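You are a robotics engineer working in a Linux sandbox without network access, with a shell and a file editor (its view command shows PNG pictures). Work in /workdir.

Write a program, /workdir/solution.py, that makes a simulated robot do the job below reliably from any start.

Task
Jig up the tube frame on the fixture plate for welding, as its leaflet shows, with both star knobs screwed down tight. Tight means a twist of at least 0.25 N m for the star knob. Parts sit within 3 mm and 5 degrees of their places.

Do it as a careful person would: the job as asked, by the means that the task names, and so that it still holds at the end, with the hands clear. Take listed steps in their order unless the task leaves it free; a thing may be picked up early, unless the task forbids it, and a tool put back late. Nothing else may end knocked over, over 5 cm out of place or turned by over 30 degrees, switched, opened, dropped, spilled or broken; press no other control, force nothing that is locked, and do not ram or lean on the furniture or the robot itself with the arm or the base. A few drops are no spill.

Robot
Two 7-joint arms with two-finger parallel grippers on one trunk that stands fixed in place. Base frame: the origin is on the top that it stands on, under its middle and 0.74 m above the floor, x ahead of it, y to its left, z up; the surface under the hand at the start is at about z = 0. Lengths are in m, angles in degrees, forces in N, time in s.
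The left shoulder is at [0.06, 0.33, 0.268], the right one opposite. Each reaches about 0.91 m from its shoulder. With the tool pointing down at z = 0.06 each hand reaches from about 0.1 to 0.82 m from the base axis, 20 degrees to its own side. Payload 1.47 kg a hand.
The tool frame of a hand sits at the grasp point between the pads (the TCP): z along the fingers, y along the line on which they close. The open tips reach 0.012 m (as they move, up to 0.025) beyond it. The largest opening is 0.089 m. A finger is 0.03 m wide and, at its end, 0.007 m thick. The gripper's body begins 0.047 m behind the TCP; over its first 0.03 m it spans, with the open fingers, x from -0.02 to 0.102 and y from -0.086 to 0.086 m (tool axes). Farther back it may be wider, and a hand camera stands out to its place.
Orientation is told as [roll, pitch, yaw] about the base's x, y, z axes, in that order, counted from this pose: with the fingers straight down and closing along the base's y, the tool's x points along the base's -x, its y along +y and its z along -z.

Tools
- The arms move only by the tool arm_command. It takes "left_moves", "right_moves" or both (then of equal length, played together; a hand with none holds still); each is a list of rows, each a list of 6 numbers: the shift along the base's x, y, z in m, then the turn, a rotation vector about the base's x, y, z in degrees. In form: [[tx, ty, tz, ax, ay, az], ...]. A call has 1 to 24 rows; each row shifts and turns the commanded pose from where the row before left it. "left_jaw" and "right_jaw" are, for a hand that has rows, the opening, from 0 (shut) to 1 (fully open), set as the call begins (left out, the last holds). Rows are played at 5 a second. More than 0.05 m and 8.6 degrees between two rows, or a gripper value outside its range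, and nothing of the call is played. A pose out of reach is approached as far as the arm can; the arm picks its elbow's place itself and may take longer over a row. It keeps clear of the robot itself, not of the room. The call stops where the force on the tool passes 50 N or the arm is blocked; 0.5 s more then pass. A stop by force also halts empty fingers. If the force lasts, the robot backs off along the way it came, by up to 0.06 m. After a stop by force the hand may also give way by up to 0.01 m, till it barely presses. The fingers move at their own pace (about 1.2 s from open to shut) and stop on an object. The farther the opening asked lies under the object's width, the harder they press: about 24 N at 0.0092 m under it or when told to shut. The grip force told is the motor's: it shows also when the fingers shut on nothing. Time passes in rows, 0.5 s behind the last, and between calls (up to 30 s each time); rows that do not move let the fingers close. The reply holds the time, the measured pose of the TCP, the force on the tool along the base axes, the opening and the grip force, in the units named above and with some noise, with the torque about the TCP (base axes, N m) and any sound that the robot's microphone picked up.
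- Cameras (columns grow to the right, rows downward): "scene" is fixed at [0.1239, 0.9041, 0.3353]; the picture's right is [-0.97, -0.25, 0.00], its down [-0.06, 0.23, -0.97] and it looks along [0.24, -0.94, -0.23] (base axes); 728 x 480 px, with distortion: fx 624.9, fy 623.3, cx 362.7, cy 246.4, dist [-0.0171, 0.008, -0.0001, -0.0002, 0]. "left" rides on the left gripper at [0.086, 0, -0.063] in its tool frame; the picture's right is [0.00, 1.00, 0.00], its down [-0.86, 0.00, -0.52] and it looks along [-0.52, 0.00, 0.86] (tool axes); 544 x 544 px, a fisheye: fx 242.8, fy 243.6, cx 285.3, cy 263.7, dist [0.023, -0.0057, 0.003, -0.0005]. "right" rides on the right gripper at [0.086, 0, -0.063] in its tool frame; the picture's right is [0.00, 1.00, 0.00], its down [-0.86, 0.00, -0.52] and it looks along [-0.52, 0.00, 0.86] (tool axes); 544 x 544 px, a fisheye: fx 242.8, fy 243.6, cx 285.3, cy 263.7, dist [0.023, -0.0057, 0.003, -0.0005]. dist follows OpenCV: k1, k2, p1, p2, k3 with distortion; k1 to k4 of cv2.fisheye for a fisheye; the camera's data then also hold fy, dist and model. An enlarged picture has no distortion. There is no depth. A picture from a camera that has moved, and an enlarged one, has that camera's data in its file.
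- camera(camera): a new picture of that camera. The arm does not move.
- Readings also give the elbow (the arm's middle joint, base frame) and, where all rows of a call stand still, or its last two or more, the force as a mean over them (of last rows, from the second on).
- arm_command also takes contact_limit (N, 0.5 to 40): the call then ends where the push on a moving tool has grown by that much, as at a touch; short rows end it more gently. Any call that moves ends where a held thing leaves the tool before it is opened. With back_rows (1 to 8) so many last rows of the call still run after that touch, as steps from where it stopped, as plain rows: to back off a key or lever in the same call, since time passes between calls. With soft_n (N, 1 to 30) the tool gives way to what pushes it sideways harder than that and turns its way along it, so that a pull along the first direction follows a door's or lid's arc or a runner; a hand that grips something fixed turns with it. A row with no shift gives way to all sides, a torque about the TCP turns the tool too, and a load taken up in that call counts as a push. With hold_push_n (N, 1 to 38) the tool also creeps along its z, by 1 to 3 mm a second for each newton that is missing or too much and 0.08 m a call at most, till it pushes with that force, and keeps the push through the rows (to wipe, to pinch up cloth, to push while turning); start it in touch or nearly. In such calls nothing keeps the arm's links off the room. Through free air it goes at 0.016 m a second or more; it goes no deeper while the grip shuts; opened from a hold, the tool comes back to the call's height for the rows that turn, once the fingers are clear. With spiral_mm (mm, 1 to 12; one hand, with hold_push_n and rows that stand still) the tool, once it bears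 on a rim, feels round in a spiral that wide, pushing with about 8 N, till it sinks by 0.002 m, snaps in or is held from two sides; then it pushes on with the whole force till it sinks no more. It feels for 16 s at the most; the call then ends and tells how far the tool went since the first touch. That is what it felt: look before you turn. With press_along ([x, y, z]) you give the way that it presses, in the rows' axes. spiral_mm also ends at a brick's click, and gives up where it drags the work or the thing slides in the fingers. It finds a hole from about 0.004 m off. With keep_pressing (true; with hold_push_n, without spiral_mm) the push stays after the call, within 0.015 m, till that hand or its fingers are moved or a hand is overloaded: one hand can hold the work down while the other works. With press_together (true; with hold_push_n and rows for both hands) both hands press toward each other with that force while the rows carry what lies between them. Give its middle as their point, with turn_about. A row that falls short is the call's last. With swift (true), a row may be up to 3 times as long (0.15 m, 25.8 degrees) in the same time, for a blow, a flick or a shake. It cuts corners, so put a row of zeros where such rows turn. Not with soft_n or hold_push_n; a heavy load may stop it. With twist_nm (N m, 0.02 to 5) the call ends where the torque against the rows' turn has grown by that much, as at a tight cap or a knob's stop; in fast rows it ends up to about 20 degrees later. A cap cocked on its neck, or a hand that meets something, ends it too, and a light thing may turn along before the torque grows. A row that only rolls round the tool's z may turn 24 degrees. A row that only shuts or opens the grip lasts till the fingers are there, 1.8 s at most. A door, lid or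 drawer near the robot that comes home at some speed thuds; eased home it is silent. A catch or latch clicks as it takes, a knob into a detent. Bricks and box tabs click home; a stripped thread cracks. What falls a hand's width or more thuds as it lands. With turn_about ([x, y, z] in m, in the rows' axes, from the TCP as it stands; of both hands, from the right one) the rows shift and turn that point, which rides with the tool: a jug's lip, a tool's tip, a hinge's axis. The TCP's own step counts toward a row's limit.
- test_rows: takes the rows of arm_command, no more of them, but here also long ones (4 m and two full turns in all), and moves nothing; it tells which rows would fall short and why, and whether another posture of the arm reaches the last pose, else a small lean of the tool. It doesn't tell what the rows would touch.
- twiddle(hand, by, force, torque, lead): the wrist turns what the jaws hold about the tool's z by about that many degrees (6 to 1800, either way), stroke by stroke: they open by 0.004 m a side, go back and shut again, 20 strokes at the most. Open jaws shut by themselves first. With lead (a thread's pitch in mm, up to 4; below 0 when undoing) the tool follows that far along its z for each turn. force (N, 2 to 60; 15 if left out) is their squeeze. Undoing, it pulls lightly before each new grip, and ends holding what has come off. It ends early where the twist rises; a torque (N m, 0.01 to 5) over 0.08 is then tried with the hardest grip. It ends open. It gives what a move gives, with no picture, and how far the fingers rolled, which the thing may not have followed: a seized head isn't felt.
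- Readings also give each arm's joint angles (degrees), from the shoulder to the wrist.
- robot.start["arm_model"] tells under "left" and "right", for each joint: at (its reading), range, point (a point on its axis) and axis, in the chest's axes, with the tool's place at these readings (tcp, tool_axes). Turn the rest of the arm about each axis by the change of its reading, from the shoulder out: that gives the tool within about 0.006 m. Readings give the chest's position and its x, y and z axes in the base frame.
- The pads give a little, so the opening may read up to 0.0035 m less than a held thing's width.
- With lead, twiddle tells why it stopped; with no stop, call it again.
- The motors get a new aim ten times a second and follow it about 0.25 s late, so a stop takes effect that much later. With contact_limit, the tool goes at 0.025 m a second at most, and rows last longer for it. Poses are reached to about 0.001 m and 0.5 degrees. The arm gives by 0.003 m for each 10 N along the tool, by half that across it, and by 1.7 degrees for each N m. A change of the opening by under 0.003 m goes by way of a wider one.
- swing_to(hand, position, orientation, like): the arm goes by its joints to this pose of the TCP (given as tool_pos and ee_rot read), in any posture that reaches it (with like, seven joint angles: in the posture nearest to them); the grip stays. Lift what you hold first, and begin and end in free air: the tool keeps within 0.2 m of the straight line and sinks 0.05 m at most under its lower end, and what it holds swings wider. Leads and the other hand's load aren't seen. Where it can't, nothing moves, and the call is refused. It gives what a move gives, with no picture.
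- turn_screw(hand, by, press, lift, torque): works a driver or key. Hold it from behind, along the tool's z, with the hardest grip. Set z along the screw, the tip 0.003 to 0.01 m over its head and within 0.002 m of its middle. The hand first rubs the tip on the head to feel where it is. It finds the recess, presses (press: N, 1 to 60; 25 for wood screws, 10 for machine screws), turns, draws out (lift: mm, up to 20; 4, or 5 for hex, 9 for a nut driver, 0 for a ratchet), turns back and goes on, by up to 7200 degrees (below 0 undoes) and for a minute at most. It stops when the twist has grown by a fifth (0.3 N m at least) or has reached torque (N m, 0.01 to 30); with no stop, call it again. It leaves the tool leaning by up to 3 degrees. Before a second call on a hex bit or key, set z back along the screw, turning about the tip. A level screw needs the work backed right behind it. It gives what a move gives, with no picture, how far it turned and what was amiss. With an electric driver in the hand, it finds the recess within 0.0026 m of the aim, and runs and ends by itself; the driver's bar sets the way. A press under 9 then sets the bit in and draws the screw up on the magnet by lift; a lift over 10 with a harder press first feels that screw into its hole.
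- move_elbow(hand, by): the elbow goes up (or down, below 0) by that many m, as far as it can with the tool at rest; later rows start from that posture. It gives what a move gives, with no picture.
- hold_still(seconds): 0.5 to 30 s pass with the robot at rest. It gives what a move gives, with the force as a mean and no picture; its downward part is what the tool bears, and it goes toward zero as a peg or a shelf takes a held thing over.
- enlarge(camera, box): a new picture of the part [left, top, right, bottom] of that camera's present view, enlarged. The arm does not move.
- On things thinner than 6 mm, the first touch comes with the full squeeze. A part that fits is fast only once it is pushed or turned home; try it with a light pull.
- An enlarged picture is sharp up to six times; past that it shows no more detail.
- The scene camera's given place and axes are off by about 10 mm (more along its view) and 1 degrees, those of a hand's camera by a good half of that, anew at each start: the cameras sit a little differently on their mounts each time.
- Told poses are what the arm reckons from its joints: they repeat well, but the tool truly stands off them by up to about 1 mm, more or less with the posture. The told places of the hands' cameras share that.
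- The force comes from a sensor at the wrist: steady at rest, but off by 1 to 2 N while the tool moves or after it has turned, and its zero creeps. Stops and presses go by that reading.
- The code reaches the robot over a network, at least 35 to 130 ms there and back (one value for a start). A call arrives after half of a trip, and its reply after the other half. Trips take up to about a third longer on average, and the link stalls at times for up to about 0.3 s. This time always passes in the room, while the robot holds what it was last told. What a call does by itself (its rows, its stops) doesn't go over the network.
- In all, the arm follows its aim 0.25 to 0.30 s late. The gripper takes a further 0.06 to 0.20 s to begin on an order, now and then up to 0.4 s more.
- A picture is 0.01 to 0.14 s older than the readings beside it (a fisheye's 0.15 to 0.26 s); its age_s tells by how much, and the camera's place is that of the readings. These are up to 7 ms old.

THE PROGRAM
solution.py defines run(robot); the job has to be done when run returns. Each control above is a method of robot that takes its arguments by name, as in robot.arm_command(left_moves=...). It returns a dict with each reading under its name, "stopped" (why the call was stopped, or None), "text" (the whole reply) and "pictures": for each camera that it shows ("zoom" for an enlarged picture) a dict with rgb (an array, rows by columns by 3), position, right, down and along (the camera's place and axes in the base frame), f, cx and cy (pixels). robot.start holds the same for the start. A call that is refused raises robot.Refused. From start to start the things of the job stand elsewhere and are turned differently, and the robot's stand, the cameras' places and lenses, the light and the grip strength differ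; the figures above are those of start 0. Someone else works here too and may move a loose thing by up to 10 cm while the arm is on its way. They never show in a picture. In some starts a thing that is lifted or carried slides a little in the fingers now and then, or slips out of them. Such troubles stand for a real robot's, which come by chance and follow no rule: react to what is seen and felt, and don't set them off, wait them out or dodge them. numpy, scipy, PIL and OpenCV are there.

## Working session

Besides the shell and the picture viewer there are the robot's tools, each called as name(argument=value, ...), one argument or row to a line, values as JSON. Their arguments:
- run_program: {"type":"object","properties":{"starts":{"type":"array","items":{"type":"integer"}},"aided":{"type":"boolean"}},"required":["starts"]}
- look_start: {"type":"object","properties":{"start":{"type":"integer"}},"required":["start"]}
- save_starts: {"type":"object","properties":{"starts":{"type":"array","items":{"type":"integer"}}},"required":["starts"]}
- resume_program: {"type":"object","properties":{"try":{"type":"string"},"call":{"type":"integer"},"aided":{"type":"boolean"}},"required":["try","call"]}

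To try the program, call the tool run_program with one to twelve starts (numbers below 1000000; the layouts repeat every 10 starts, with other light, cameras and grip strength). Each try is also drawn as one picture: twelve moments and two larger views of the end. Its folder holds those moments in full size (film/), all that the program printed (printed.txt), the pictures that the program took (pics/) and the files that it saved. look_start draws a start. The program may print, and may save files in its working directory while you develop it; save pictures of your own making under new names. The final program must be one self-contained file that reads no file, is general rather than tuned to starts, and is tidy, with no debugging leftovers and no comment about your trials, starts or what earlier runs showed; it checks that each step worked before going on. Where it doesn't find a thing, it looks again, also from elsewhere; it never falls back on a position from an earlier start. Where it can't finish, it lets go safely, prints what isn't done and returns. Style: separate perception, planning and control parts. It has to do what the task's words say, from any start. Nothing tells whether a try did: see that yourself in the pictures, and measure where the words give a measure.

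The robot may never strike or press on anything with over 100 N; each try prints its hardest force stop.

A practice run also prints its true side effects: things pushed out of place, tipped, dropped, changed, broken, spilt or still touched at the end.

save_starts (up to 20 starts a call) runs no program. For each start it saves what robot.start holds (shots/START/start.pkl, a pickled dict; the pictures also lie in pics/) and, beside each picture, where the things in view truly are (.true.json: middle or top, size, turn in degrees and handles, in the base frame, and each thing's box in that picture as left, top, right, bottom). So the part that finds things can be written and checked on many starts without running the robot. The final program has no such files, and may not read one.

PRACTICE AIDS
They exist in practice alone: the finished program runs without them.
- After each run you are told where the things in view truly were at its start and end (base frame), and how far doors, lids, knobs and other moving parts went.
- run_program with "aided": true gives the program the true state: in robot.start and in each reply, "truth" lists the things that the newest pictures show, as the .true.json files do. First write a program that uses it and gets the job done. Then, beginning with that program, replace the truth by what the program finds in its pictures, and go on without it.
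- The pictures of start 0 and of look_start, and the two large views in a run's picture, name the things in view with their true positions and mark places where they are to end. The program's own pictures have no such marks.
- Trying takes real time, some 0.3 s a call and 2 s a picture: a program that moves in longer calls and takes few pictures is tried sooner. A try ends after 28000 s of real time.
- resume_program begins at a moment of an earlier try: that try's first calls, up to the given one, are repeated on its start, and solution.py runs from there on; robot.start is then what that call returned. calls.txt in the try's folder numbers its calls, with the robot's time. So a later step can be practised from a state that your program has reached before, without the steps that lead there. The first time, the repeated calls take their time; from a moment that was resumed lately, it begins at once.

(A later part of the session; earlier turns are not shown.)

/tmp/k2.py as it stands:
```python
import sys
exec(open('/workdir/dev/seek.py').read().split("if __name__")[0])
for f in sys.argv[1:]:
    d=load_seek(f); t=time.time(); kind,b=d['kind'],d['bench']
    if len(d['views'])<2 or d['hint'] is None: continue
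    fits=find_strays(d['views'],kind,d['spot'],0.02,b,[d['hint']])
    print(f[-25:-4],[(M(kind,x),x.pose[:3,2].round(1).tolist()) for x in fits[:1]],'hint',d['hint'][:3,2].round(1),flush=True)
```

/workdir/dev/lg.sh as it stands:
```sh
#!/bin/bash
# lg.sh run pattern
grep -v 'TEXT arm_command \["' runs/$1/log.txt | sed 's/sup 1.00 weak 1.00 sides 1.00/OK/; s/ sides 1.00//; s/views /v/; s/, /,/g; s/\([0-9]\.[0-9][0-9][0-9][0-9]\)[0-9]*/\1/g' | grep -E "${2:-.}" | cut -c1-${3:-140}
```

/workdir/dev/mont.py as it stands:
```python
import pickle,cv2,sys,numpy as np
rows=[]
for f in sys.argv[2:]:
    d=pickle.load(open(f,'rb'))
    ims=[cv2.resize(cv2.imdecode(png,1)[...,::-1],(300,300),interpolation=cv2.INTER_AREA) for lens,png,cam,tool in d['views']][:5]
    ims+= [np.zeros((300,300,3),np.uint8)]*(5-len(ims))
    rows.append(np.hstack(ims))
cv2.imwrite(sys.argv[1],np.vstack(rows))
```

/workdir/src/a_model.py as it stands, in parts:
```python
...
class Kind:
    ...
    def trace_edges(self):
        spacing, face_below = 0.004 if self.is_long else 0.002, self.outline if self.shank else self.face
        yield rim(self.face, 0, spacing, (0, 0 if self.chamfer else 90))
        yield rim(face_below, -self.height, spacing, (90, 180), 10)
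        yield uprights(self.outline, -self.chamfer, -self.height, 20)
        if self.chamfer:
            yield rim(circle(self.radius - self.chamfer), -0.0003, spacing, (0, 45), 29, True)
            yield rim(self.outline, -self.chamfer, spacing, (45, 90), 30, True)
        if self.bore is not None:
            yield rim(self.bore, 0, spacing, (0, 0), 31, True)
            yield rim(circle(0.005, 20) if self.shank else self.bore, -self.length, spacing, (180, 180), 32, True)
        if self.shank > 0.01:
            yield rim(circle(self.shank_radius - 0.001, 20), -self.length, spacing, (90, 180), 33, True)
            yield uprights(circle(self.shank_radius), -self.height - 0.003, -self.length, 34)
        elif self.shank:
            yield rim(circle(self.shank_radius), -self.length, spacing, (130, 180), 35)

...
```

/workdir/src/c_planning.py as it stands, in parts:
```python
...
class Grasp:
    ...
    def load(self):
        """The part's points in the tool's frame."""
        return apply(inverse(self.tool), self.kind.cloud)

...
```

```bash
cd /workdir && sed -i 's/self.outline if self.shank else self.face/self.outline if self.chamfer else self.face/' src/a_model.py && export OMP_NUM_THREADS=1; (python3 /tmp/k2.py runs/021_start32/seek_0{509,606,696,785}.pkl runs/019_start27/seek_1017.pkl > /tmp/o1 & python3 /tmp/k2.py runs/021_start32/seek_0{930,963,996}.pkl runs/021_start36/seek_0485.pkl runs/019_start29/seek_0881.pkl > /tmp/o2; wait); cat /tmp/o1 /tmp/o2; cat dev/build.py; cat dev/inject.py; ls runs/021_start32/state_* | tr '\n' ' '
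```

```text
021_start32/seek_0509 [(([410, 221, 11], 179, 'm1.09 r0.50'), [-0.0, -0.0, -1.0])] hint [ 0. -0. -1.]
021_start32/seek_0606 [(([141, -24, 10], 179, 'm1.10 r0.52'), [0.0, 0.0, -1.0])] hint [ 0.  0. -1.]
021_start32/seek_0696 [(([141, -44, 11], 180, 'm1.08 r0.51'), [-0.0, -0.0, -1.0])] hint [ 0. -0. -1.]
021_start32/seek_0785 [(([141, -45, 11], 180, 'm1.08 r0.51'), [-0.0, 0.0, -1.0])] hint [ 0. -0. -1.]
019_start27/seek_1017 [(([139, -40, 11], 1, 'm1.24 r0.48'), [0.0, -0.0, 1.0])] hint [ 0.1 -0.   1. ]
021_start32/seek_0930 [(([121, -44, 20], 90, 'm1.08 r0.42'), [-0.5, 0.9, 0.0])] hint [-0.5  0.9  0. ]
021_start32/seek_0963 [(([121, -44, 20], 90, 'm1.05 r0.39'), [-0.5, 0.9, 0.0])] hint [-0.5  0.9  0. ]
021_start32/seek_0996 [(([121, -44, 20], 89, 'm1.08 r0.35'), [-0.5, 0.9, 0.0])] hint [-0.5  0.9 -0. ]
021_start36/seek_0485 [(([371, 94, 67], 20, 'm1.24 r0.29'), [0.0, 0.3, 0.9])] hint [-0.   0.3  0.9]
019_start29/seek_0881 [(([328, -35, 87], 0, 'm1.12 r0.25'), [-0.0, 0.0, 1.0])] hint [-0.  0.  1.]
import sys,glob,base64,pickle,ast
src=''.join(open(f).read() for f in sorted(glob.glob('/workdir/src/[a-y]_*.py')))
args=sys.argv[1:]
if 'final' in args:
    drop=set()
    for node in ast.walk(ast.parse(src)):
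        if isinstance(node,ast.Expr) and isinstance(node.value,ast.Call) and getattr(node.value.func,'id','')=='log':
            drop|=set(range(node.lineno,node.end_lineno+1))
    src=''.join(l for i,l in enumerate(src.splitlines(True),1) if i not in drop)
else:
    dev=open('/workdir/src/z_dev.py').read()
    for a in args:
        if a.endswith('.pkl'):
            b=open(a,'rb').read(); dev=dev.replace('STATE = None','STATE = %r'%base64.b64encode(b).decode()); print('resume at call',pickle.loads(b)['n'])
    src+=dev
    for a in args:
        if a.endswith('.py'): src+='\n'+open(a).read()
compile(src,'solution.py','exec'); open('/workdir/solution.py','w').write(src)
def INJECT(robot):
    rng = np.random.default_rng(int(abs(float(np.sum(robot.start["pictures"]["left"]["rgb"][::7, ::7])))) % 100003)
    chosen, count, plain = set(rng.choice(PICK, NDROPS, replace=False).tolist()), [-1], Arm.move
    plain_advance, now = Job.advance, [None]
    def advance(self, place):
        now[0] = self.bench.places.index(place); return plain_advance(self, place)
    Job.advance = advance
    log("INJECT", sorted(chosen))
    def move(self, *stances, step=0.04, rest=0, opening=None):
        if self.load and step == 0.03 and rest == 3 and now[0] in chosen:
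            chosen.discard(now[0])
            way = self.waypoints(stances, 0.03, 8.0)
            cost = np.r_[0, np.cumsum([np.linalg.norm((b - a)[:3]) + 0.004 for a, b in zip(way, way[1:])])]
            k = int(np.clip(np.searchsorted(cost, rng.uniform(0.1, 0.9) * cost[-1]), 1, len(way) - 2))
            self.follow(way[1:k + 1], 0.031)
            log("DROP", self.load.kind.name, S(self.stance))
            load, self.load = self.load, None
            self.follow(way[k + 1:k + 3], 0.031, opening=load.width + 0.008)
            self.load = load; self.grip(0)
        return plain(self, *stances, step=step, rest=rest, opening=opening)
    Arm.move = move
PICK, NDROPS = list(range(18)), 1
CAP, MINUTES = 1500, 70
runs/021_start32/state_0036.pkl runs/021_start32/state_0056.pkl runs/021_start32/state_0076.pkl runs/021_start32/state_0096.pkl runs/021_start32/state_0116.pkl runs/021_start32/state_0137.pkl runs/021_start32/state_0157.pkl runs/021_start32/state_0183.pkl runs/021_start32/state_0208.pkl runs/021_start32/state_0232.pkl runs/021_start32/state_0257.pkl runs/021_start32/state_0279.pkl runs/021_start32/state_0291.pkl runs/021_start32/state_0316.pkl runs/021_start32/state_0330.pkl runs/021_start32/state_0364.pkl runs/021_start32/state_0388.pkl runs/021_start32/state_0408.pkl runs/021_start32/state_0428.pkl runs/021_start32/state_0457.pkl runs/021_start32/state_0470.pkl runs/021_start32/state_0565.pkl runs/021_start32/state_0663.pkl runs/021_start32/state_0752.pkl runs/021_start32/state_0841.pkl runs/021_start32/state_0899.pkl runs/021_start32/state_0933.pkl runs/021_start32/state_0966.pkl runs/021_start32/state_1012.pkl runs/021_start32/state_1017.pkl runs/021_start32/state_1122.pkl runs/021_start32/state_1220.pkl runs/021_start32/state_1278.pkl 
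```

```bash
cd /workdir && python3 dev/build.py runs/021_start32/state_0470.pkl
```

```text
resume at call 470
```

resume_program(
  try="021_start32",
  call=470,
  aided=true,
)

```text
start 32: the program ran to its end; ended at 1388 s after 235 calls; force stops 0; side effects: none; picture: runs/022_start32/film.png
truly, at the start (base frame, m): stop pin middle [0.227, -0.19, 0.029], turned -90.0 degrees; stop pin middle [0.227, -0.242, 0.029], turned -90.0 degrees; stop pin middle [0.227, -0.294, 0.029], turned -90.0 degrees; stop pin middle [0.279, -0.19, 0.029], turned -90.0 degrees; stop pin middle [0.279, -0.242, 0.029], turned -90.0 degrees; stop pin middle [0.279, -0.294, 0.029], turned -90.0 degrees; long tube middle [0.285, 0.214, 0.01], turned -5.0 degrees; short tube middle [0.248, 0.311, 0.01], turned 4.0 degrees; corner gusset middle [0.373, -0.202, 0.016], turned -90.0 degrees; clamp bar middle [0.445, -0.294, 0.006], turned 0.0 degrees; clamp washer middle [0.334, -0.21, 0.014], turned -90.0 degrees; long tube middle [0.319, 0.263, 0.01], turned -2.0 degrees; short tube middle [0.269, 0.357, 0.01], turned 1.0 degrees; corner gusset middle [0.373, -0.282, 0.016], turned -90.0 degrees; clamp bar middle [0.498, -0.249, 0.006], turned -6.0 degrees; clamp washer middle [0.334, -0.272, 0.014], turned -90.0 degrees
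truly, at the end (base frame, m): stop pin middle [0.427, 0.09, 0.039], turned -89.0 degrees; stop pin middle [0.427, -0.06, 0.039], turned -90.0 degrees; stop pin middle [0.327, -0.11, 0.039], turned -90.0 degrees; stop pin middle [0.327, 0.14, 0.039], turned -90.0 degrees; stop pin middle [0.227, 0.09, 0.039], turned -90.0 degrees; stop pin middle [0.227, -0.06, 0.039], turned -90.0 degrees; long tube middle [0.249, 0.015, 0.044], turned -90.0 degrees; short tube middle [0.328, -0.088, 0.044], turned 0.0 degrees; corner gusset middle [0.377, -0.06, 0.038], turned 45.0 degrees; clamp bar middle [0.327, -0.034, 0.06], turned 90.0 degrees; clamp washer middle [0.327, 0.065, 0.068], turned -90.0 degrees; long tube middle [0.405, 0.015, 0.044], turned 90.0 degrees; short tube middle [0.328, 0.118, 0.044], turned 180.0 degrees; corner gusset middle [0.277, 0.09, 0.038], turned -135.0 degrees; clamp bar middle [0.327, 0.065, 0.06], turned -90.0 degrees; clamp washer middle [0.327, -0.034, 0.068], turned -90.0 degrees
Trying again: the left arm fell short.
The frame is jigged up.
```

```bash
cd /workdir && dev/lg.sh 022_start32 "." 190 | grep -v "TEXT arm" | grep -v review | head -70
```

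```text
470 0 STEP 17 star knob 1
494 836 SEARCH star knob [0.395 0.133 0.132] TRUE []
494 836   strays star knob 4 [([410,222,10],179,'m1.17 r0.50'),([442,75,80],91,'m0.66 r0.22'),([437,-12,49],32,'m0.63 r0.14')]
509 878   close TRUE []
509 878   strays star knob 5 [([410,221,11],180,'m1.08 r0.50')]
509 878   options left 0
509 878   options right 0
509 878   options left 36
510 878   chose left [401.4,226.5,26.3,0.2,59.5,142.1] [446.7,221.6,29.3,0.0,-30.0,120.0] 0
512 912   before grasp ([-0.79,0.58,-1.98],0.07,1.48) sup 0.92 weak 0.79 v1 0.044 0.0204
516 918 SHORT [399.4,227.3,35.0,-0.1,60.8,142.0] [399.9,226.9,28.0,-0.1,61.0,141.8] [0.1 0.3 0. ] [-36.8  50.5  19.  168.4 -40.7 -73.5 -41.1]
516 918 MISHAP the left arm fell short
519 926 STEP 17 star knob 2
543 945 SEARCH star knob [0.41  0.221 0.011] TRUE []
543 945   strays star knob 4 [([410,221,10],179,'m1.22 r0.52'),([359,182,43],61,'m0.66 r0.14'),([419,63,67],80,'m0.67 r0.10')]
558 986   close TRUE []
558 986   strays star knob 5 [([409,221,11],180,'m1.08 r0.51')]
558 986   options left 0
558 986   options right 0
558 986   options left 33
559 986   chose left [414.6,229.6,26.1,0.9,60.2,65.5] [448.5,222.6,29.3,0.0,-30.0,120.0] 0
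561 1020   before grasp ([1.04,-0.29,-0.2],-0.1,0.52) sup 0.91 weak 0.70 v1 0.044 0.0203
565 1025   down [-0.7,-0.7,-0.4,-0.1,-0.2,-0.1] False [ 0.2  0.1 -0.4] j4 123.7
566 1027   shut 0.0399 0.0380
570 1036   set down [-0.1,-0.4,-0.7,-0.0,0.0,0.0] True [ 0.1 -0.4  0.7]
572 1040 STEP 17 star knob 3
596 1058 SEARCH star knob [0.44  0.236 0.019] TRUE []
596 1058   strays star knob 4 [([444,241,20],90,'m1.07 r0.33'),([355,100,62],109,'m0.96 r0.13'),([320,94,44],110,'m0.76 r0.14')]
611 1098   close TRUE []
611 1098   strays star knob 5 [([444,241,20],90,'m1.08 r0.39')]
611 1098   options left 0
611 1098   options right 0
611 1098   options left 80
612 1098   chose left [433.0,257.0,29.7,-7.9,59.6,113.1] [444.2,246.1,29.4,0.0,-30.0,120.0] 0
614 1120   before grasp ([0.21,0.54,0.97],0.19,0.13) sup 0.89 weak 0.50 v1 0.044 0.0349
618 1126   down [0.2,0.1,1.0,-0.5,0.2,-0.5] False [0.5 0.1 0.1] j4 153.7
619 1128   shut 0.0393 0.0380
623 1136   set down [-0.1,0.2,-0.6,0.0,0.2,0.2] True [ 0.   0.  -0.3]
625 1140 STEP 17 star knob 4
649 1158 SEARCH star knob [0.44  0.255 0.01 ] TRUE []
649 1158   strays star knob 4 [([437,257,10],1,'m1.18 r0.49'),([355,111,75],64,'m0.92 r0.04'),([301,173,24],102,'m0.70 r0.24')]
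664 1199   close TRUE []
664 1199   strays star knob 5 [([437,257,11],1,'m1.26 r0.46')]
664 1199   options left 80
665 1199   chose left [437.2,258.3,30.0,-0.2,-0.6,190.1] [325.5,-34.9,99.1,0.0,0.0,282.9] 0
667 1211   before grasp ([-0.19,0.18,-0.89],0.0,0.0) OK v1 0.044 0.0154
671 1216   down [0.4,-0.3,-0.1,-0.0,-0.1,-0.1] False [ 0.   0.2 -0.2] j4 146.0
672 1217   shut 0.0393 0.0380
677 1225   in hand ([0.29,1.7,0.09],0.64,0.82) sup 0.98 weak 0.93 v1 1
677 1225   local plate [-0.36 -0.08 -0.16] sup 0.97 weak 0.97 v0
682 1230   lowered [0.1,-0.2,7.8,-0.1,-0.2,0.2] True [0.6 0.6 0.3]
684 1240   started [0.0,0.0,-1.5,-0.1,-0.2,-300.0] [-0.5 -3.1  4.4] [ 0.08 -0.11  0.18]
685 1242   pull [0.0,0.0,-1.4,-0.0,0.0,-300.0] stopped in row 2 (left hand): the force on the tool changed by as much as was asked; the commanded pose now lies on the row's line,as far along
687 1306 TEXT twiddle ['fingers rolled: 960.0','strokes: 6']
688 1365 TEXT twiddle ['fingers rolled: 608.0','strokes: 6','stopped: the twist at the wrist rose to the torque asked for']
688 1365   twiddled -0.0 the twist at the wrist rose to the torque asked for [-0.06  0.12 -0.15]
690 1368   twist 0.0388 [0.0,0.1,0.0,0.0,-0.0,-0.4] stopped in row 3 (left hand): the torque grew by the amount asked; the commanded pose is now the measured one [-0.02  0.05 -0.21]
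```

```bash
cd /workdir && dev/lg.sh 019_start25 "STEP|MISHAP|DROP|drag|strays .* 5 " 150 | awk '$1>500' | head -90; python3 -c "
import pickle,glob
f=sorted(glob.glob('runs/019_start25/state_*'))[-3]; d=pickle.load(open(f,'rb')); print(d.keys(), d['bench'].keys(), len(d['arms']['left']))"
```

```text
509 772   strays stop pin 5 [([294,283,12],89,'m1.06 s0.87 w0.63'),([312,258,30],59,'m0.52 s0.48 w0.13')]
514 803   drag from [0.5,-0.4,-1.4,0.1,0.1,0.4]
516 811   dragged [146.0,40.2,-1.8,-0.1,0.0,0.4] [144.9,38.8,0.0,0.0,0.0,0.0] [-3.2 -0.5  7.5]
517 812 STEP 5 stop pin 3
544 846   strays stop pin 5 [([431,318,13],89,'m1.13 s0.92 w0.70')]
560 884 STEP 5 stop pin 4
589 921   strays stop pin 5 [([460,314,23],0,'m1.30 s1.00 w1.00')]
599 939 DROP stop pin [370.9,98.4,152.1,-0.1,-0.1,-1.4]
601 942 MISHAP the stop pin slipped out of the fingers
602 943 STEP 5 stop pin 5
630 985   strays stop pin 5 [([353,120,47],90,'m1.23 s0.96 w0.92'),([359,111,29],13,'m0.87 s0.69 w0.60'),([330,126,48],30,'m0.86 s0.68 w0.58')]
649 1034 STEP 5 stop pin 6
676 1071   strays stop pin 5 [([162,135,23],0,'m1.11 s0.86 w0.82')]
696 1100 STEP 6 long tube 1
701 1108 MISHAP the long tube is not where it was
702 1110 STEP 6 long tube 2
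729 1144   strays long tube 5 [([294,322,10],1,'m1.30 s1.00 w1.00')]
754 1183 STEP 7 long tube 1
791 1225 STEP 8 short tube 1
815 1258 STEP 9 short tube 1
840 1290 STEP 10 corner gusset 1
851 1306 DROP corner gusset [370.8,-76.9,129.2,0.3,-0.4,-90.3]
853 1308 MISHAP the corner gusset slipped out of the fingers
854 1310 STEP 10 corner gusset 2
881 1350   strays corner gusset 5 [([376,-135,14],22,'m1.24 s0.97 w0.89'),([357,-136,38],70,'m0.91 s0.73 w0.60'),([381,-131,28],59,'m0.70 s0.58 w0.40'
948 1398   drag from [0.2,-0.4,-0.3,0.1,0.1,0.3]
949 1400   dragged [8.8,-23.6,-0.1,0.3,-0.3,0.3] [6.5,-24.1,0.0,0.0,0.0,0.0] [ 0.7 -0.6  8.3]
950 1400 STEP 10 corner gusset 3
977 1444   strays corner gusset 5 [([384,-215,13],20,'m1.24 s0.97 w0.91'),([369,-184,27],58,'m0.73 s0.59 w0.47'),([389,-216,29],67,'m0.66 s0.54 w0.42'
994 1485   drag from [-0.3,-0.0,-2.2,-0.1,0.3,-0.0]
995 1490   dragged [55.0,55.0,-12.9,-0.2,0.5,-0.1] [60.1,60.1,0.0,0.0,0.0,0.0] stopped in row 17 (right hand): the force on the tool passed its limit 
996 1491 STEP 10 corner gusset 4
1023 1532   strays corner gusset 5 [([428,-91,4],1,'m1.23 s0.97 w0.87'),([430,-87,21],55,'m0.82 s0.68 w0.45'),([412,-101,22],105,'m0.76 s0.60 w0.52')]
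1056 1584 STEP 10 corner gusset 5
1066 1595 STEP 11 corner gusset 1
1071 1613   drag from [-0.1,-0.1,-0.8,-0.2,0.2,0.2]
1072 1615   dragged [13.0,22.4,-0.7,-0.3,0.1,0.3] [12.5,21.7,0.0,0.0,0.0,0.0] [-2.2 -3.3 10.2]
1073 1616 STEP 11 corner gusset 2
1100 1655   strays corner gusset 5 [([442,-69,4],1,'m1.13 s0.89 w0.80'),([447,-71,25],67,'m0.78 s0.62 w0.53'),([416,-53,19],87,'m0.76 s0.61 w0.50')]
1132 1699 STEP 11 corner gusset 3
1146 1716 STEP 12 clamp bar 1
1180 1759 STEP 13 clamp bar 1
1200 1785 STEP 14 clamp washer 1
1203 1788 MISHAP the clamp washer is not where it was
1204 1790 STEP 14 clamp washer 2
1231 1820   strays clamp washer 5 [([319,-106,11],157,'m1.13 s0.90 w0.78'),([319,-88,23],86,'m0.88 s0.69 w0.64')]
1248 1859   drag from [0.5,0.4,-1.3,0.1,-0.0,0.2]
1249 1860   dragged [10.2,1.0,-0.7,0.3,0.1,-0.0] [105.0,0.0,0.0,0.0,0.0,0.0] stopped in row 4 (right hand): the force on the tool passed its limit at 
1250 1862 STEP 14 clamp washer 3
1277 1894   strays clamp washer 5 [([317,-106,10],18,'m1.14 s0.89 w0.85'),([321,-83,11],55,'m0.91 s0.72 w0.63')]
1294 1937   drag from [0.9,0.2,0.4,0.4,0.0,-0.3]
1296 1944   dragged [-0.6,-135.9,-15.4,0.4,-0.2,-0.3] [0.0,-150.0,0.0,0.0,0.0,0.0] stopped in row 5 (right hand): the force on the tool passed its lim
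1297 1945 STEP 14 clamp washer 4
1324 1976   strays clamp washer 5 [([340,-226,5],14,'m1.15 s0.93 w0.72'),([322,-204,21],69,'m1.06 s0.83 w0.76')]
1345 2011 MISHAP the fingers missed the clamp washer
1346 2013 STEP 14 clamp washer 5
1373 2046   strays clamp washer 5 [([317,-106,11],21,'m1.14 s0.90 w0.82'),([294,-85,27],88,'m0.84 s0.66 w0.60')]
1390 2095   drag from [0.2,0.0,-0.2,0.1,-0.4,0.1]
1391 2100   dragged [105.5,-0.3,-16.1,-0.1,-0.2,-0.1] [105.0,0.0,0.0,0.0,0.0,0.0] [-0.4 -0.8  1.9]
1392 2102 STEP 14 clamp washer 6
1419 2130   strays clamp washer 5 [([540,34,15],76,'m0.98 s0.79 w0.65'),([538,12,21],74,'m0.97 s0.76 w0.70'),([536,55,17],59,'m0.87 s0.71 w0.52')]
1440 2167 MISHAP the fingers missed the clamp washer
1441 2169 STEP 14 clamp washer 7
1469 2200   strays clamp washer 5 [([545,44,10],79,'m0.97 s0.76 w0.70'),([541,19,22],107,'m0.94 s0.76 w0.60')]
1485 2240   drag from [0.6,0.5,15.2,0.0,0.2,-0.0]
1486 2242   dragged [-33.8,9.2,-8.1,0.0,0.2,0.1] [-33.8,9.1,0.0,0.0,0.0,0.0] [0.1 0.1 0.1]
1487 2243 STEP 14 clamp washer 8
dict_keys(['n', 'bench', 'busy', 'parked', 'disturbed', 'shunned', 'drags', 'arms']) dict_keys(['feet', 'plate', 'fixed', 'loose', 'seated', 'last_seen']) 6
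```

```bash
cd /workdir && python3 dev/build.py runs/019_start25/state_1204.pkl && echo "CAP, MINUTES = 2000, 50" >> solution.py
```

```text
resume at call 1204
```

resume_program(
  try="019_start25",
  call=1204,
  aided=true,
)

```text
start 25: the program ran to its end; ended at 2683 s after 796 calls; force stops 4, the hardest at 50 N; side effects: none; picture: runs/023_start25/film.png
truly, at the start (base frame, m): stop pin middle [0.227, -0.09, 0.029], turned -90.0 degrees; stop pin middle [0.227, -0.142, 0.029], turned -90.0 degrees; stop pin middle [0.227, -0.194, 0.029], turned -90.0 degrees; stop pin middle [0.279, -0.09, 0.029], turned -90.0 degrees; stop pin middle [0.279, -0.142, 0.029], turned -90.0 degrees; stop pin middle [0.279, -0.194, 0.029], turned -90.0 degrees; long tube middle [0.295, 0.309, 0.01], turned 0.0 degrees; short tube middle [0.307, 0.401, 0.01], turned -1.0 degrees; corner gusset middle [0.373, -0.102, 0.016], turned -90.0 degrees; clamp bar middle [0.45, -0.2, 0.006], turned -2.0 degrees; clamp washer middle [0.334, -0.11, 0.014], turned -90.0 degrees; long tube middle [0.317, 0.358, 0.01], turned 0.0 degrees; short tube middle [0.165, 0.463, 0.01], turned -2.0 degrees; corner gusset middle [0.373, -0.182, 0.016], turned -90.0 degrees; clamp bar middle [0.509, -0.119, 0.006], turned 0.0 degrees; clamp washer middle [0.334, -0.172, 0.014], turned -90.0 degrees
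truly, at the end (base frame, m): stop pin middle [0.327, 0.24, 0.039], turned -90.0 degrees; stop pin middle [0.227, 0.19, 0.039], turned -90.0 degrees; stop pin middle [0.227, 0.04, 0.039], turned -90.0 degrees; stop pin middle [0.327, -0.01, 0.039], turned -110.0 degrees; stop pin middle [0.427, 0.19, 0.039], turned -90.0 degrees; stop pin middle [0.427, 0.04, 0.039], turned -89.0 degrees; long tube middle [0.249, 0.115, 0.044], turned -90.0 degrees; short tube middle [0.328, 0.012, 0.044], turned 0.0 degrees; corner gusset middle [0.277, 0.19, 0.038], turned 45.0 degrees; clamp bar middle [0.327, 0.065, 0.06], turned -90.0 degrees; clamp washer middle [0.318, -0.098, 0.01], turned -84.0 degrees; long tube middle [0.405, 0.115, 0.044], turned 90.0 degrees; short tube middle [0.326, 0.218, 0.044], turned -180.0 degrees; corner gusset middle [0.376, 0.04, 0.038], turned 45.0 degrees; clamp bar middle [0.328, 0.165, 0.06], turned 90.0 degrees; clamp washer middle [0.329, -0.176, 0.014], turned -88.0 degrees
Trying again: the hands cannot get at the clamp washer.
Trying again: the hands cannot get at the clamp washer.
Trying again: the hands cannot get at the clamp washer.
Trying again: the hands cannot get at the clamp washer.
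Trying again: the hands cannot get at the clamp washer.
Trying again: the hands cannot get at the clamp washer.
Traceback (most recent call last):
  File "solution.py", line 2212, in run
    try: job.fill_all()
         ~~~~~~~~~~~~^^
  File "solution.py", line 1837, in fill_all
    self.advance(place)
    ~~~~~~~~~~~~^^^^^^^
  File "solution.py", line 1848, in advance
    self.scout.find_lacking()
    ~~~~~~~~~~~~~~~~~~~~~~~^^
  File "solution.py", line 1757, in find_lacking
    while self.bench.lacks(kind) and self.search(kind, spot):
                                     ~~~~~~~~~~~^^^^^^^^^^^^
  File "solution.py", line 1740, in search
    close = self.look_from(arm, close_eyes(middle), middle, kind.span + 0.025)
  File "solution.py", line 1711, in look_from
    arm.travel(stance, opening=FULL_OPENING, rest=3)
    ~~~~~~~~~~^^^^^^^^^^^^^^^^^^^^^^^^^^^^^^^^^^^^^^
  File "solution.py", line 1561, in travel
    self.move(*route(self.stance, stance), opening=opening, rest=rest)
    ~~~~~~~~~^^^^^^^^^^^^^^^^^^^^^^^^^^^^^^^^^^^^^^^^^^^^^^^^^^^^^^^^^
  File "solution.py", line 1546, in move
    if self.follow(stances, step, rest, opening):
       ~~~~~~~~~~~^^^^^^^^^^^^^^^^^^^^^^^^^^^^^^
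  File "solution.py", line 1530, in follow
    stopped = self.command(self.rows(leg), None if first else opening, **options)
  File "solution.py", line 1509, in command
    self.reply = self.robot.arm_command(**{f"{self.side}_moves": rows}, **options)
                 ~~~~~~~~~~~~~~~~~~~~~~^^^^^^^^^^^^^^^^^^^^^^^^^^^^^^^^^^^^^^^^^^^
  File "solution.py", line 2167, in call
    if s.n > s.cap or time.time() > s.end: raise SystemExit("CAP")
                                           ^^^^^^^^^^^^^^^^^^^^^^^
SystemExit: CAP
```

```bash
cd /workdir; dev/lg.sh 023_start25 "STEP|MISHAP|drag|strays .* [45] |close|chose|options|BLOCK|SHORT|down|TEXT" 190 | grep -v "TEXT arm" | cut -c1-170 | head -90
```

```text
1204 0 STEP 14 clamp washer 1
1228 1806   strays clamp washer 4 [([328,-176,14],2,'m1.24 r0.63'),([318,-106,11],23,'m1.26 r0.55'),([222,-140,16],18,'m0.70 r0.40')]
1243 1827   close TRUE [([329,-176,14],0),([320,-106,11],23)]
1243 1827   strays clamp washer 5 [([328,-176,15],3,'m1.22 r0.57')]
1255 1844   strays clamp washer 4 [([318,-106,10],158,'m1.19 r0.52'),([276,-87,20],29,'m0.69 r0.41'),([222,-141,19],28,'m0.69 r0.36')]
1270 1862   close TRUE [([320,-106,11],23)]
1270 1862   strays clamp washer 5 [([319,-106,11],157,'m1.17 r0.47')]
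1282 1878   options right 0
1282 1878   options left 0
1282 1878   options right 0
1282 1878   options left 0
1282 1878   options right 0
1282 1878   options left 0
1282 1878 MISHAP the hands cannot get at the clamp washer
1285 1887 STEP 14 clamp washer 2
1309 1904   strays clamp washer 4 [([319,-106,10],23,'m1.27 r0.55'),([201,-75,22],107,'m0.71 r0.15'),([280,-90,18],42,'m0.57 r0.26')]
1324 1924   close TRUE [([320,-106,11],23)]
1324 1924   strays clamp washer 5 [([318,-106,11],23,'m1.24 r0.56'),([323,-84,8],147,'m0.82 r0.23')]
1336 1940   options right 0
1336 1940   options left 0
1336 1940   options right 0
1336 1940   options left 0
1336 1940   options right 0
1336 1940   options left 0
1336 1940 MISHAP the hands cannot get at the clamp washer
1339 1946 STEP 14 clamp washer 3
1363 1962   strays clamp washer 4 [([319,-106,11],23,'m1.23 r0.56'),([203,-75,23],62,'m0.74 r0.28'),([203,-21,33],72,'m0.67 r0.09')]
1378 1981   close TRUE [([320,-106,11],23)]
1378 1981   strays clamp washer 5 [([318,-106,11],157,'m1.25 r0.55'),([318,-83,9],57,'m0.85 r0.20'),([297,-102,26],44,'m0.81 r0.10')]
1390 1998   options right 0
1390 1998   options left 0
1390 1998   options right 0
1390 1998   options left 0
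1390 1998   options right 0
1390 1998   options left 0
1390 1998 MISHAP the hands cannot get at the clamp washer
1393 2003 STEP 14 clamp washer 4
1417 2020   strays clamp washer 4 [([319,-106,10],23,'m1.25 r0.56'),([205,-74,22],49,'m0.64 r0.16'),([376,50,46],51,'m0.73 r0.06')]
1432 2039   close TRUE [([320,-106,11],23)]
1432 2039   strays clamp washer 5 [([318,-106,12],23,'m1.16 r0.57'),([327,-82,9],91,'m0.93 r0.15')]
1444 2055   options right 0
1444 2055   options left 0
1444 2055   options right 0
1444 2055   options left 0
1444 2055   options right 0
1444 2055   options left 0
1444 2055 MISHAP the hands cannot get at the clamp washer
1447 2061 STEP 14 clamp washer 5
1471 2078   strays clamp washer 4 [([319,-106,10],22,'m1.24 r0.54'),([279,-89,18],50,'m0.78 r0.29'),([223,-143,19],158,'m0.64 r0.35')]
1486 2096   close TRUE [([320,-106,11],23)]
1486 2096   strays clamp washer 5 [([318,-106,11],157,'m1.28 r0.56'),([319,-83,11],118,'m0.95 r0.26')]
1498 2113   options right 0
1498 2113   options left 0
1498 2113   options right 0
1498 2113   options left 0
1498 2113   options right 0
1498 2113   options left 0
1498 2113 MISHAP the hands cannot get at the clamp washer
1501 2119 STEP 14 clamp washer 6
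1525 2135   strays clamp washer 4 [([319,-106,10],22,'m1.24 r0.54'),([224,-191,22],155,'m0.62 r0.43'),([223,-143,20],24,'m0.68 r0.36')]
1540 2154   close TRUE [([320,-106,11],23)]
1540 2154   strays clamp washer 5 [([318,-106,11],23,'m1.24 r0.57'),([318,-85,8],57,'m0.86 r0.22')]
1552 2169   options right 0
1552 2169   options left 0
1552 2169   options right 0
1552 2169   options left 0
1552 2169   options right 0
1552 2169   options left 0
1552 2169 MISHAP the hands cannot get at the clamp washer
1555 2176 STEP 14 clamp washer 7
1579 2193   strays clamp washer 4 [([319,-106,10],157,'m1.24 r0.53'),([223,-60,34],91,'m0.83 r0.13'),([195,-118,17],76,'m0.88 r0.07')]
1594 2210   close TRUE [([320,-106,11],23)]
1594 2210   strays clamp washer 5 [([318,-106,11],23,'m1.29 r0.57'),([327,-82,10],88,'m0.91 r0.13')]
1606 2225   options right 0
1606 2225   options left 0
1606 2225   options right 0
1606 2225   options left 0
1606 2225   options right 3
1607 2225   chose right [318.4,-106.1,40.9,0.0,0.0,-85.0] [325.7,-50.6,40.9,0.0,0.0,-85.0] 0
1611 2236   drag from [-0.0,0.1,-2.4,0.0,0.1,0.3]
1612 2238   dragged [0.2,3.8,-2.1,-0.1,-0.5,-0.0] [7.3,55.5,0.0,0.0,0.0,0.0] stopped in row 4 (right hand): the force on the tool passed its limit at 50 N (the readings a
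1613 2239 STEP 14 clamp washer 8
1637 2256   strays clamp washer 4 [([318,-104,10],158,'m1.21 r0.52'),([208,-24,43],123,'m0.82 r0.14'),([376,37,48],43,'m0.75 r0.13')]
1652 2276   close TRUE [([319,-104,10],23)]
1652 2276   strays clamp washer 5 [([318,-104,11],21,'m1.16 r0.56'),([320,-82,10],121,'m0.93 r0.16')]
1664 2292   options right 0
1664 2292   options left 0
1664 2292   options right 0
1664 2292   options left 0
1664 2292   options right 3
```

```bash
cd /workdir && f=$(ls runs/023_start25/seek_* | sed -n 2p); g=$(ls runs/023_start25/seek_* | tail -2 | head -1);  python3 dev/mont.py /tmp/m.png $f $g
```

```text
(no output)
```

View /tmp/m.png

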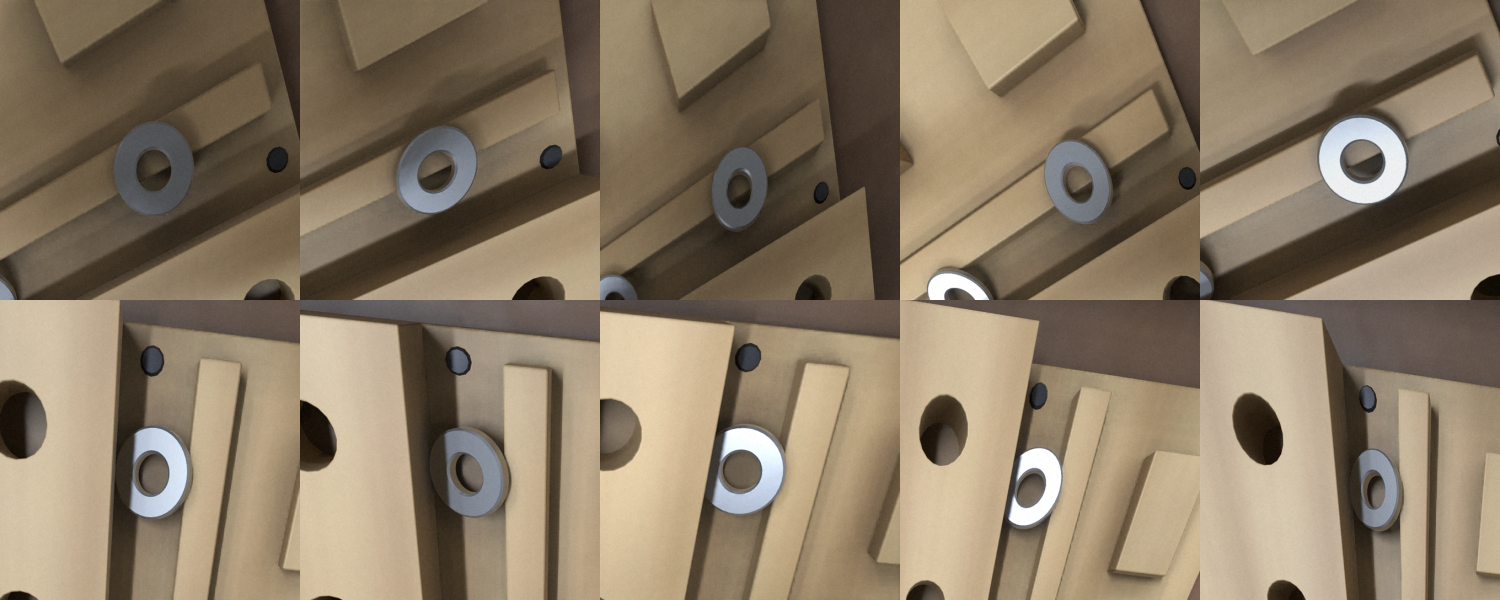

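```bash
cd /workdir && grep -A1 -B1 "dragged" runs/023_start25/log.txt | grep -v STEP | cut -c1-420; cat dev/x_drag.py | head -60
```

```text
1611 2236   drag from [-0.0, 0.1, -2.4, 0.0, 0.1, 0.3]
1612 2238   dragged [0.2, 3.8, -2.1, -0.1, -0.5, -0.0] [7.3, 55.5, 0.0, 0.0, 0.0, 0.0] stopped in row 4 (right hand): the force on the tool passed its limit at 50 N (the readings are from after the stop); the commanded pose is now the measured one [ 0.7 -0.1  1.9]
--
1669 2301   drag from [-0.6, -0.0, -0.5, -0.1, 0.2, -0.0]
1670 2303   dragged [0.4, 1.2, -1.1, -0.2, 0.2, -0.1] [6.8, 51.6, 0.0, 0.0, 0.0, 0.0] stopped in row 3 (right hand): the force on the tool changed by as much as was asked; the commanded pose now lies on the row's line, as far along as the tool got [ 2.3 -0.2  1.7]
--
1727 2369   drag from [0.6, 0.1, -2.0, -0.2, -0.2, 0.1]
1728 2371   dragged [0.6, 0.6, -1.9, -0.3, -0.6, -0.2] [6.8, 51.6, 0.0, 0.0, 0.0, 0.0] stopped in row 3 (right hand): the force on the tool changed by as much as was asked; the commanded pose now lies on the row's line, as far along as the tool got [ 1.1 -0.4  0.7]
--
1785 2436   drag from [0.4, -0.0, 0.0, 0.2, 0.0, -0.1]
1786 2437   dragged [0.6, 0.3, -0.2, 0.1, 0.0, -0.1] [6.8, 51.6, 0.0, 0.0, 0.0, 0.0] stopped in row 3 (right hand): the force on the tool changed by as much as was asked; the commanded pose now lies on the row's line, as far along as the tool got [ 1.   0.  -0.1]
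--
1845 2505   drag from [-0.0, 0.5, 0.2, -0.0, -0.1, 0.3]
1846 2506   dragged [1.1, 10.3, -1.0, 0.0, -0.4, 0.1] [6.8, 51.6, 0.0, 0.0, 0.0, 0.0] stopped in row 5 (right hand): the force on the tool changed by as much as was asked; the commanded pose now lies on the row's line, as far along as the tool got [-1.7 -1.1  3.7]
--
1903 2573   drag from [-0.2, 0.1, 0.8, -0.4, 0.1, 0.1]
1904 2574   dragged [3.2, 4.4, 1.3, -0.2, 0.1, 0.1] [12.4, 46.4, 0.0, 0.0, 0.0, 0.0] stopped in row 4 (right hand): the force on the tool passed its limit at 50 N (the readings are from after the stop); the commanded pose is now the measured one [1.7 1.  2.2]
--
1961 2643   drag from [-0.3, 0.2, 0.2, 0.1, -0.2, -0.0]
1962 2644   dragged [0.3, 1.9, 0.3, 0.0, -0.2, 0.1] [12.4, 46.4, 0.0, 0.0, 0.0, 0.0] stopped in row 3 (right hand): the force on the tool passed its limit at 50 N (the readings are from after the stop); the commanded pose is now the measured one [0.1 0.1 0. ]

def run(robot):
    global ROBOT
    ROBOT = robot = Counting(robot)
    job, _ = restore(robot)
    def truth(arm, kind, near):
        ts = [t for t in robot.camera(camera=arm.side).get("truth", []) if t["name"] == kind.name]
        return [(np.round(1e3*np.array(t["centre"]),1).tolist(), t["yaw"], t["tilt"]) for t in sorted(ts, key=lambda t: np.linalg.norm(np.array(t["centre"][:2]) - near[:2]))[:1]]
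    for kind, force, way in ((LONG_TUBE, 3, (0, -0.02)), (SHORT_TUBE, 8, (0.03, 0)), (KNOB, 4, (0.03, 0)), (BAR, 4, (0, -0.03)), (BAR, 10, (0, -0.03)), (GUSSET, 3, (0.008, 0))):
        parts = sorted((p for p in job.loose if p.kind is kind), key=lambda p: abs(p.pose[1, 3]))
        part = parts[force == 10]
        arm = job.use(job.side_of(part))
        top = np.r_[part.pose[:3, 3] + [0, 0, finger_reach(0)], 0, 0, 0]
        if kind is BAR: top[:2] += 0.02 * part.pose[:2, 0]
        arm.travel(raised(top, 0.03), opening=0, rest=3); arm.grip(0)
        log(kind.name, force, "before", P(part.pose), truth(arm, kind, top))
        log(arm.feel(raised(top, 0.008), raised(top, -0.005), force=3), S(arm.stance - top), arm.reading("contact_force"))
        end = arm.stance + np.r_[way, 0, 0, 0, 0]
        log(arm.follow([end], 0.005, hold_push_n=force), S(arm.stance - top), arm.reading("contact_force"))
        arm.move(raised(arm.stance, 0.08), rest=3)
        log("after", truth(arm, kind, top))
        if kind is KNOB: log([P(f.pose) for f in [refit([arm.look()], KNOB.edges_at(part.pose), make_pose(*way) @ part.pose, AT_REST)]])
```

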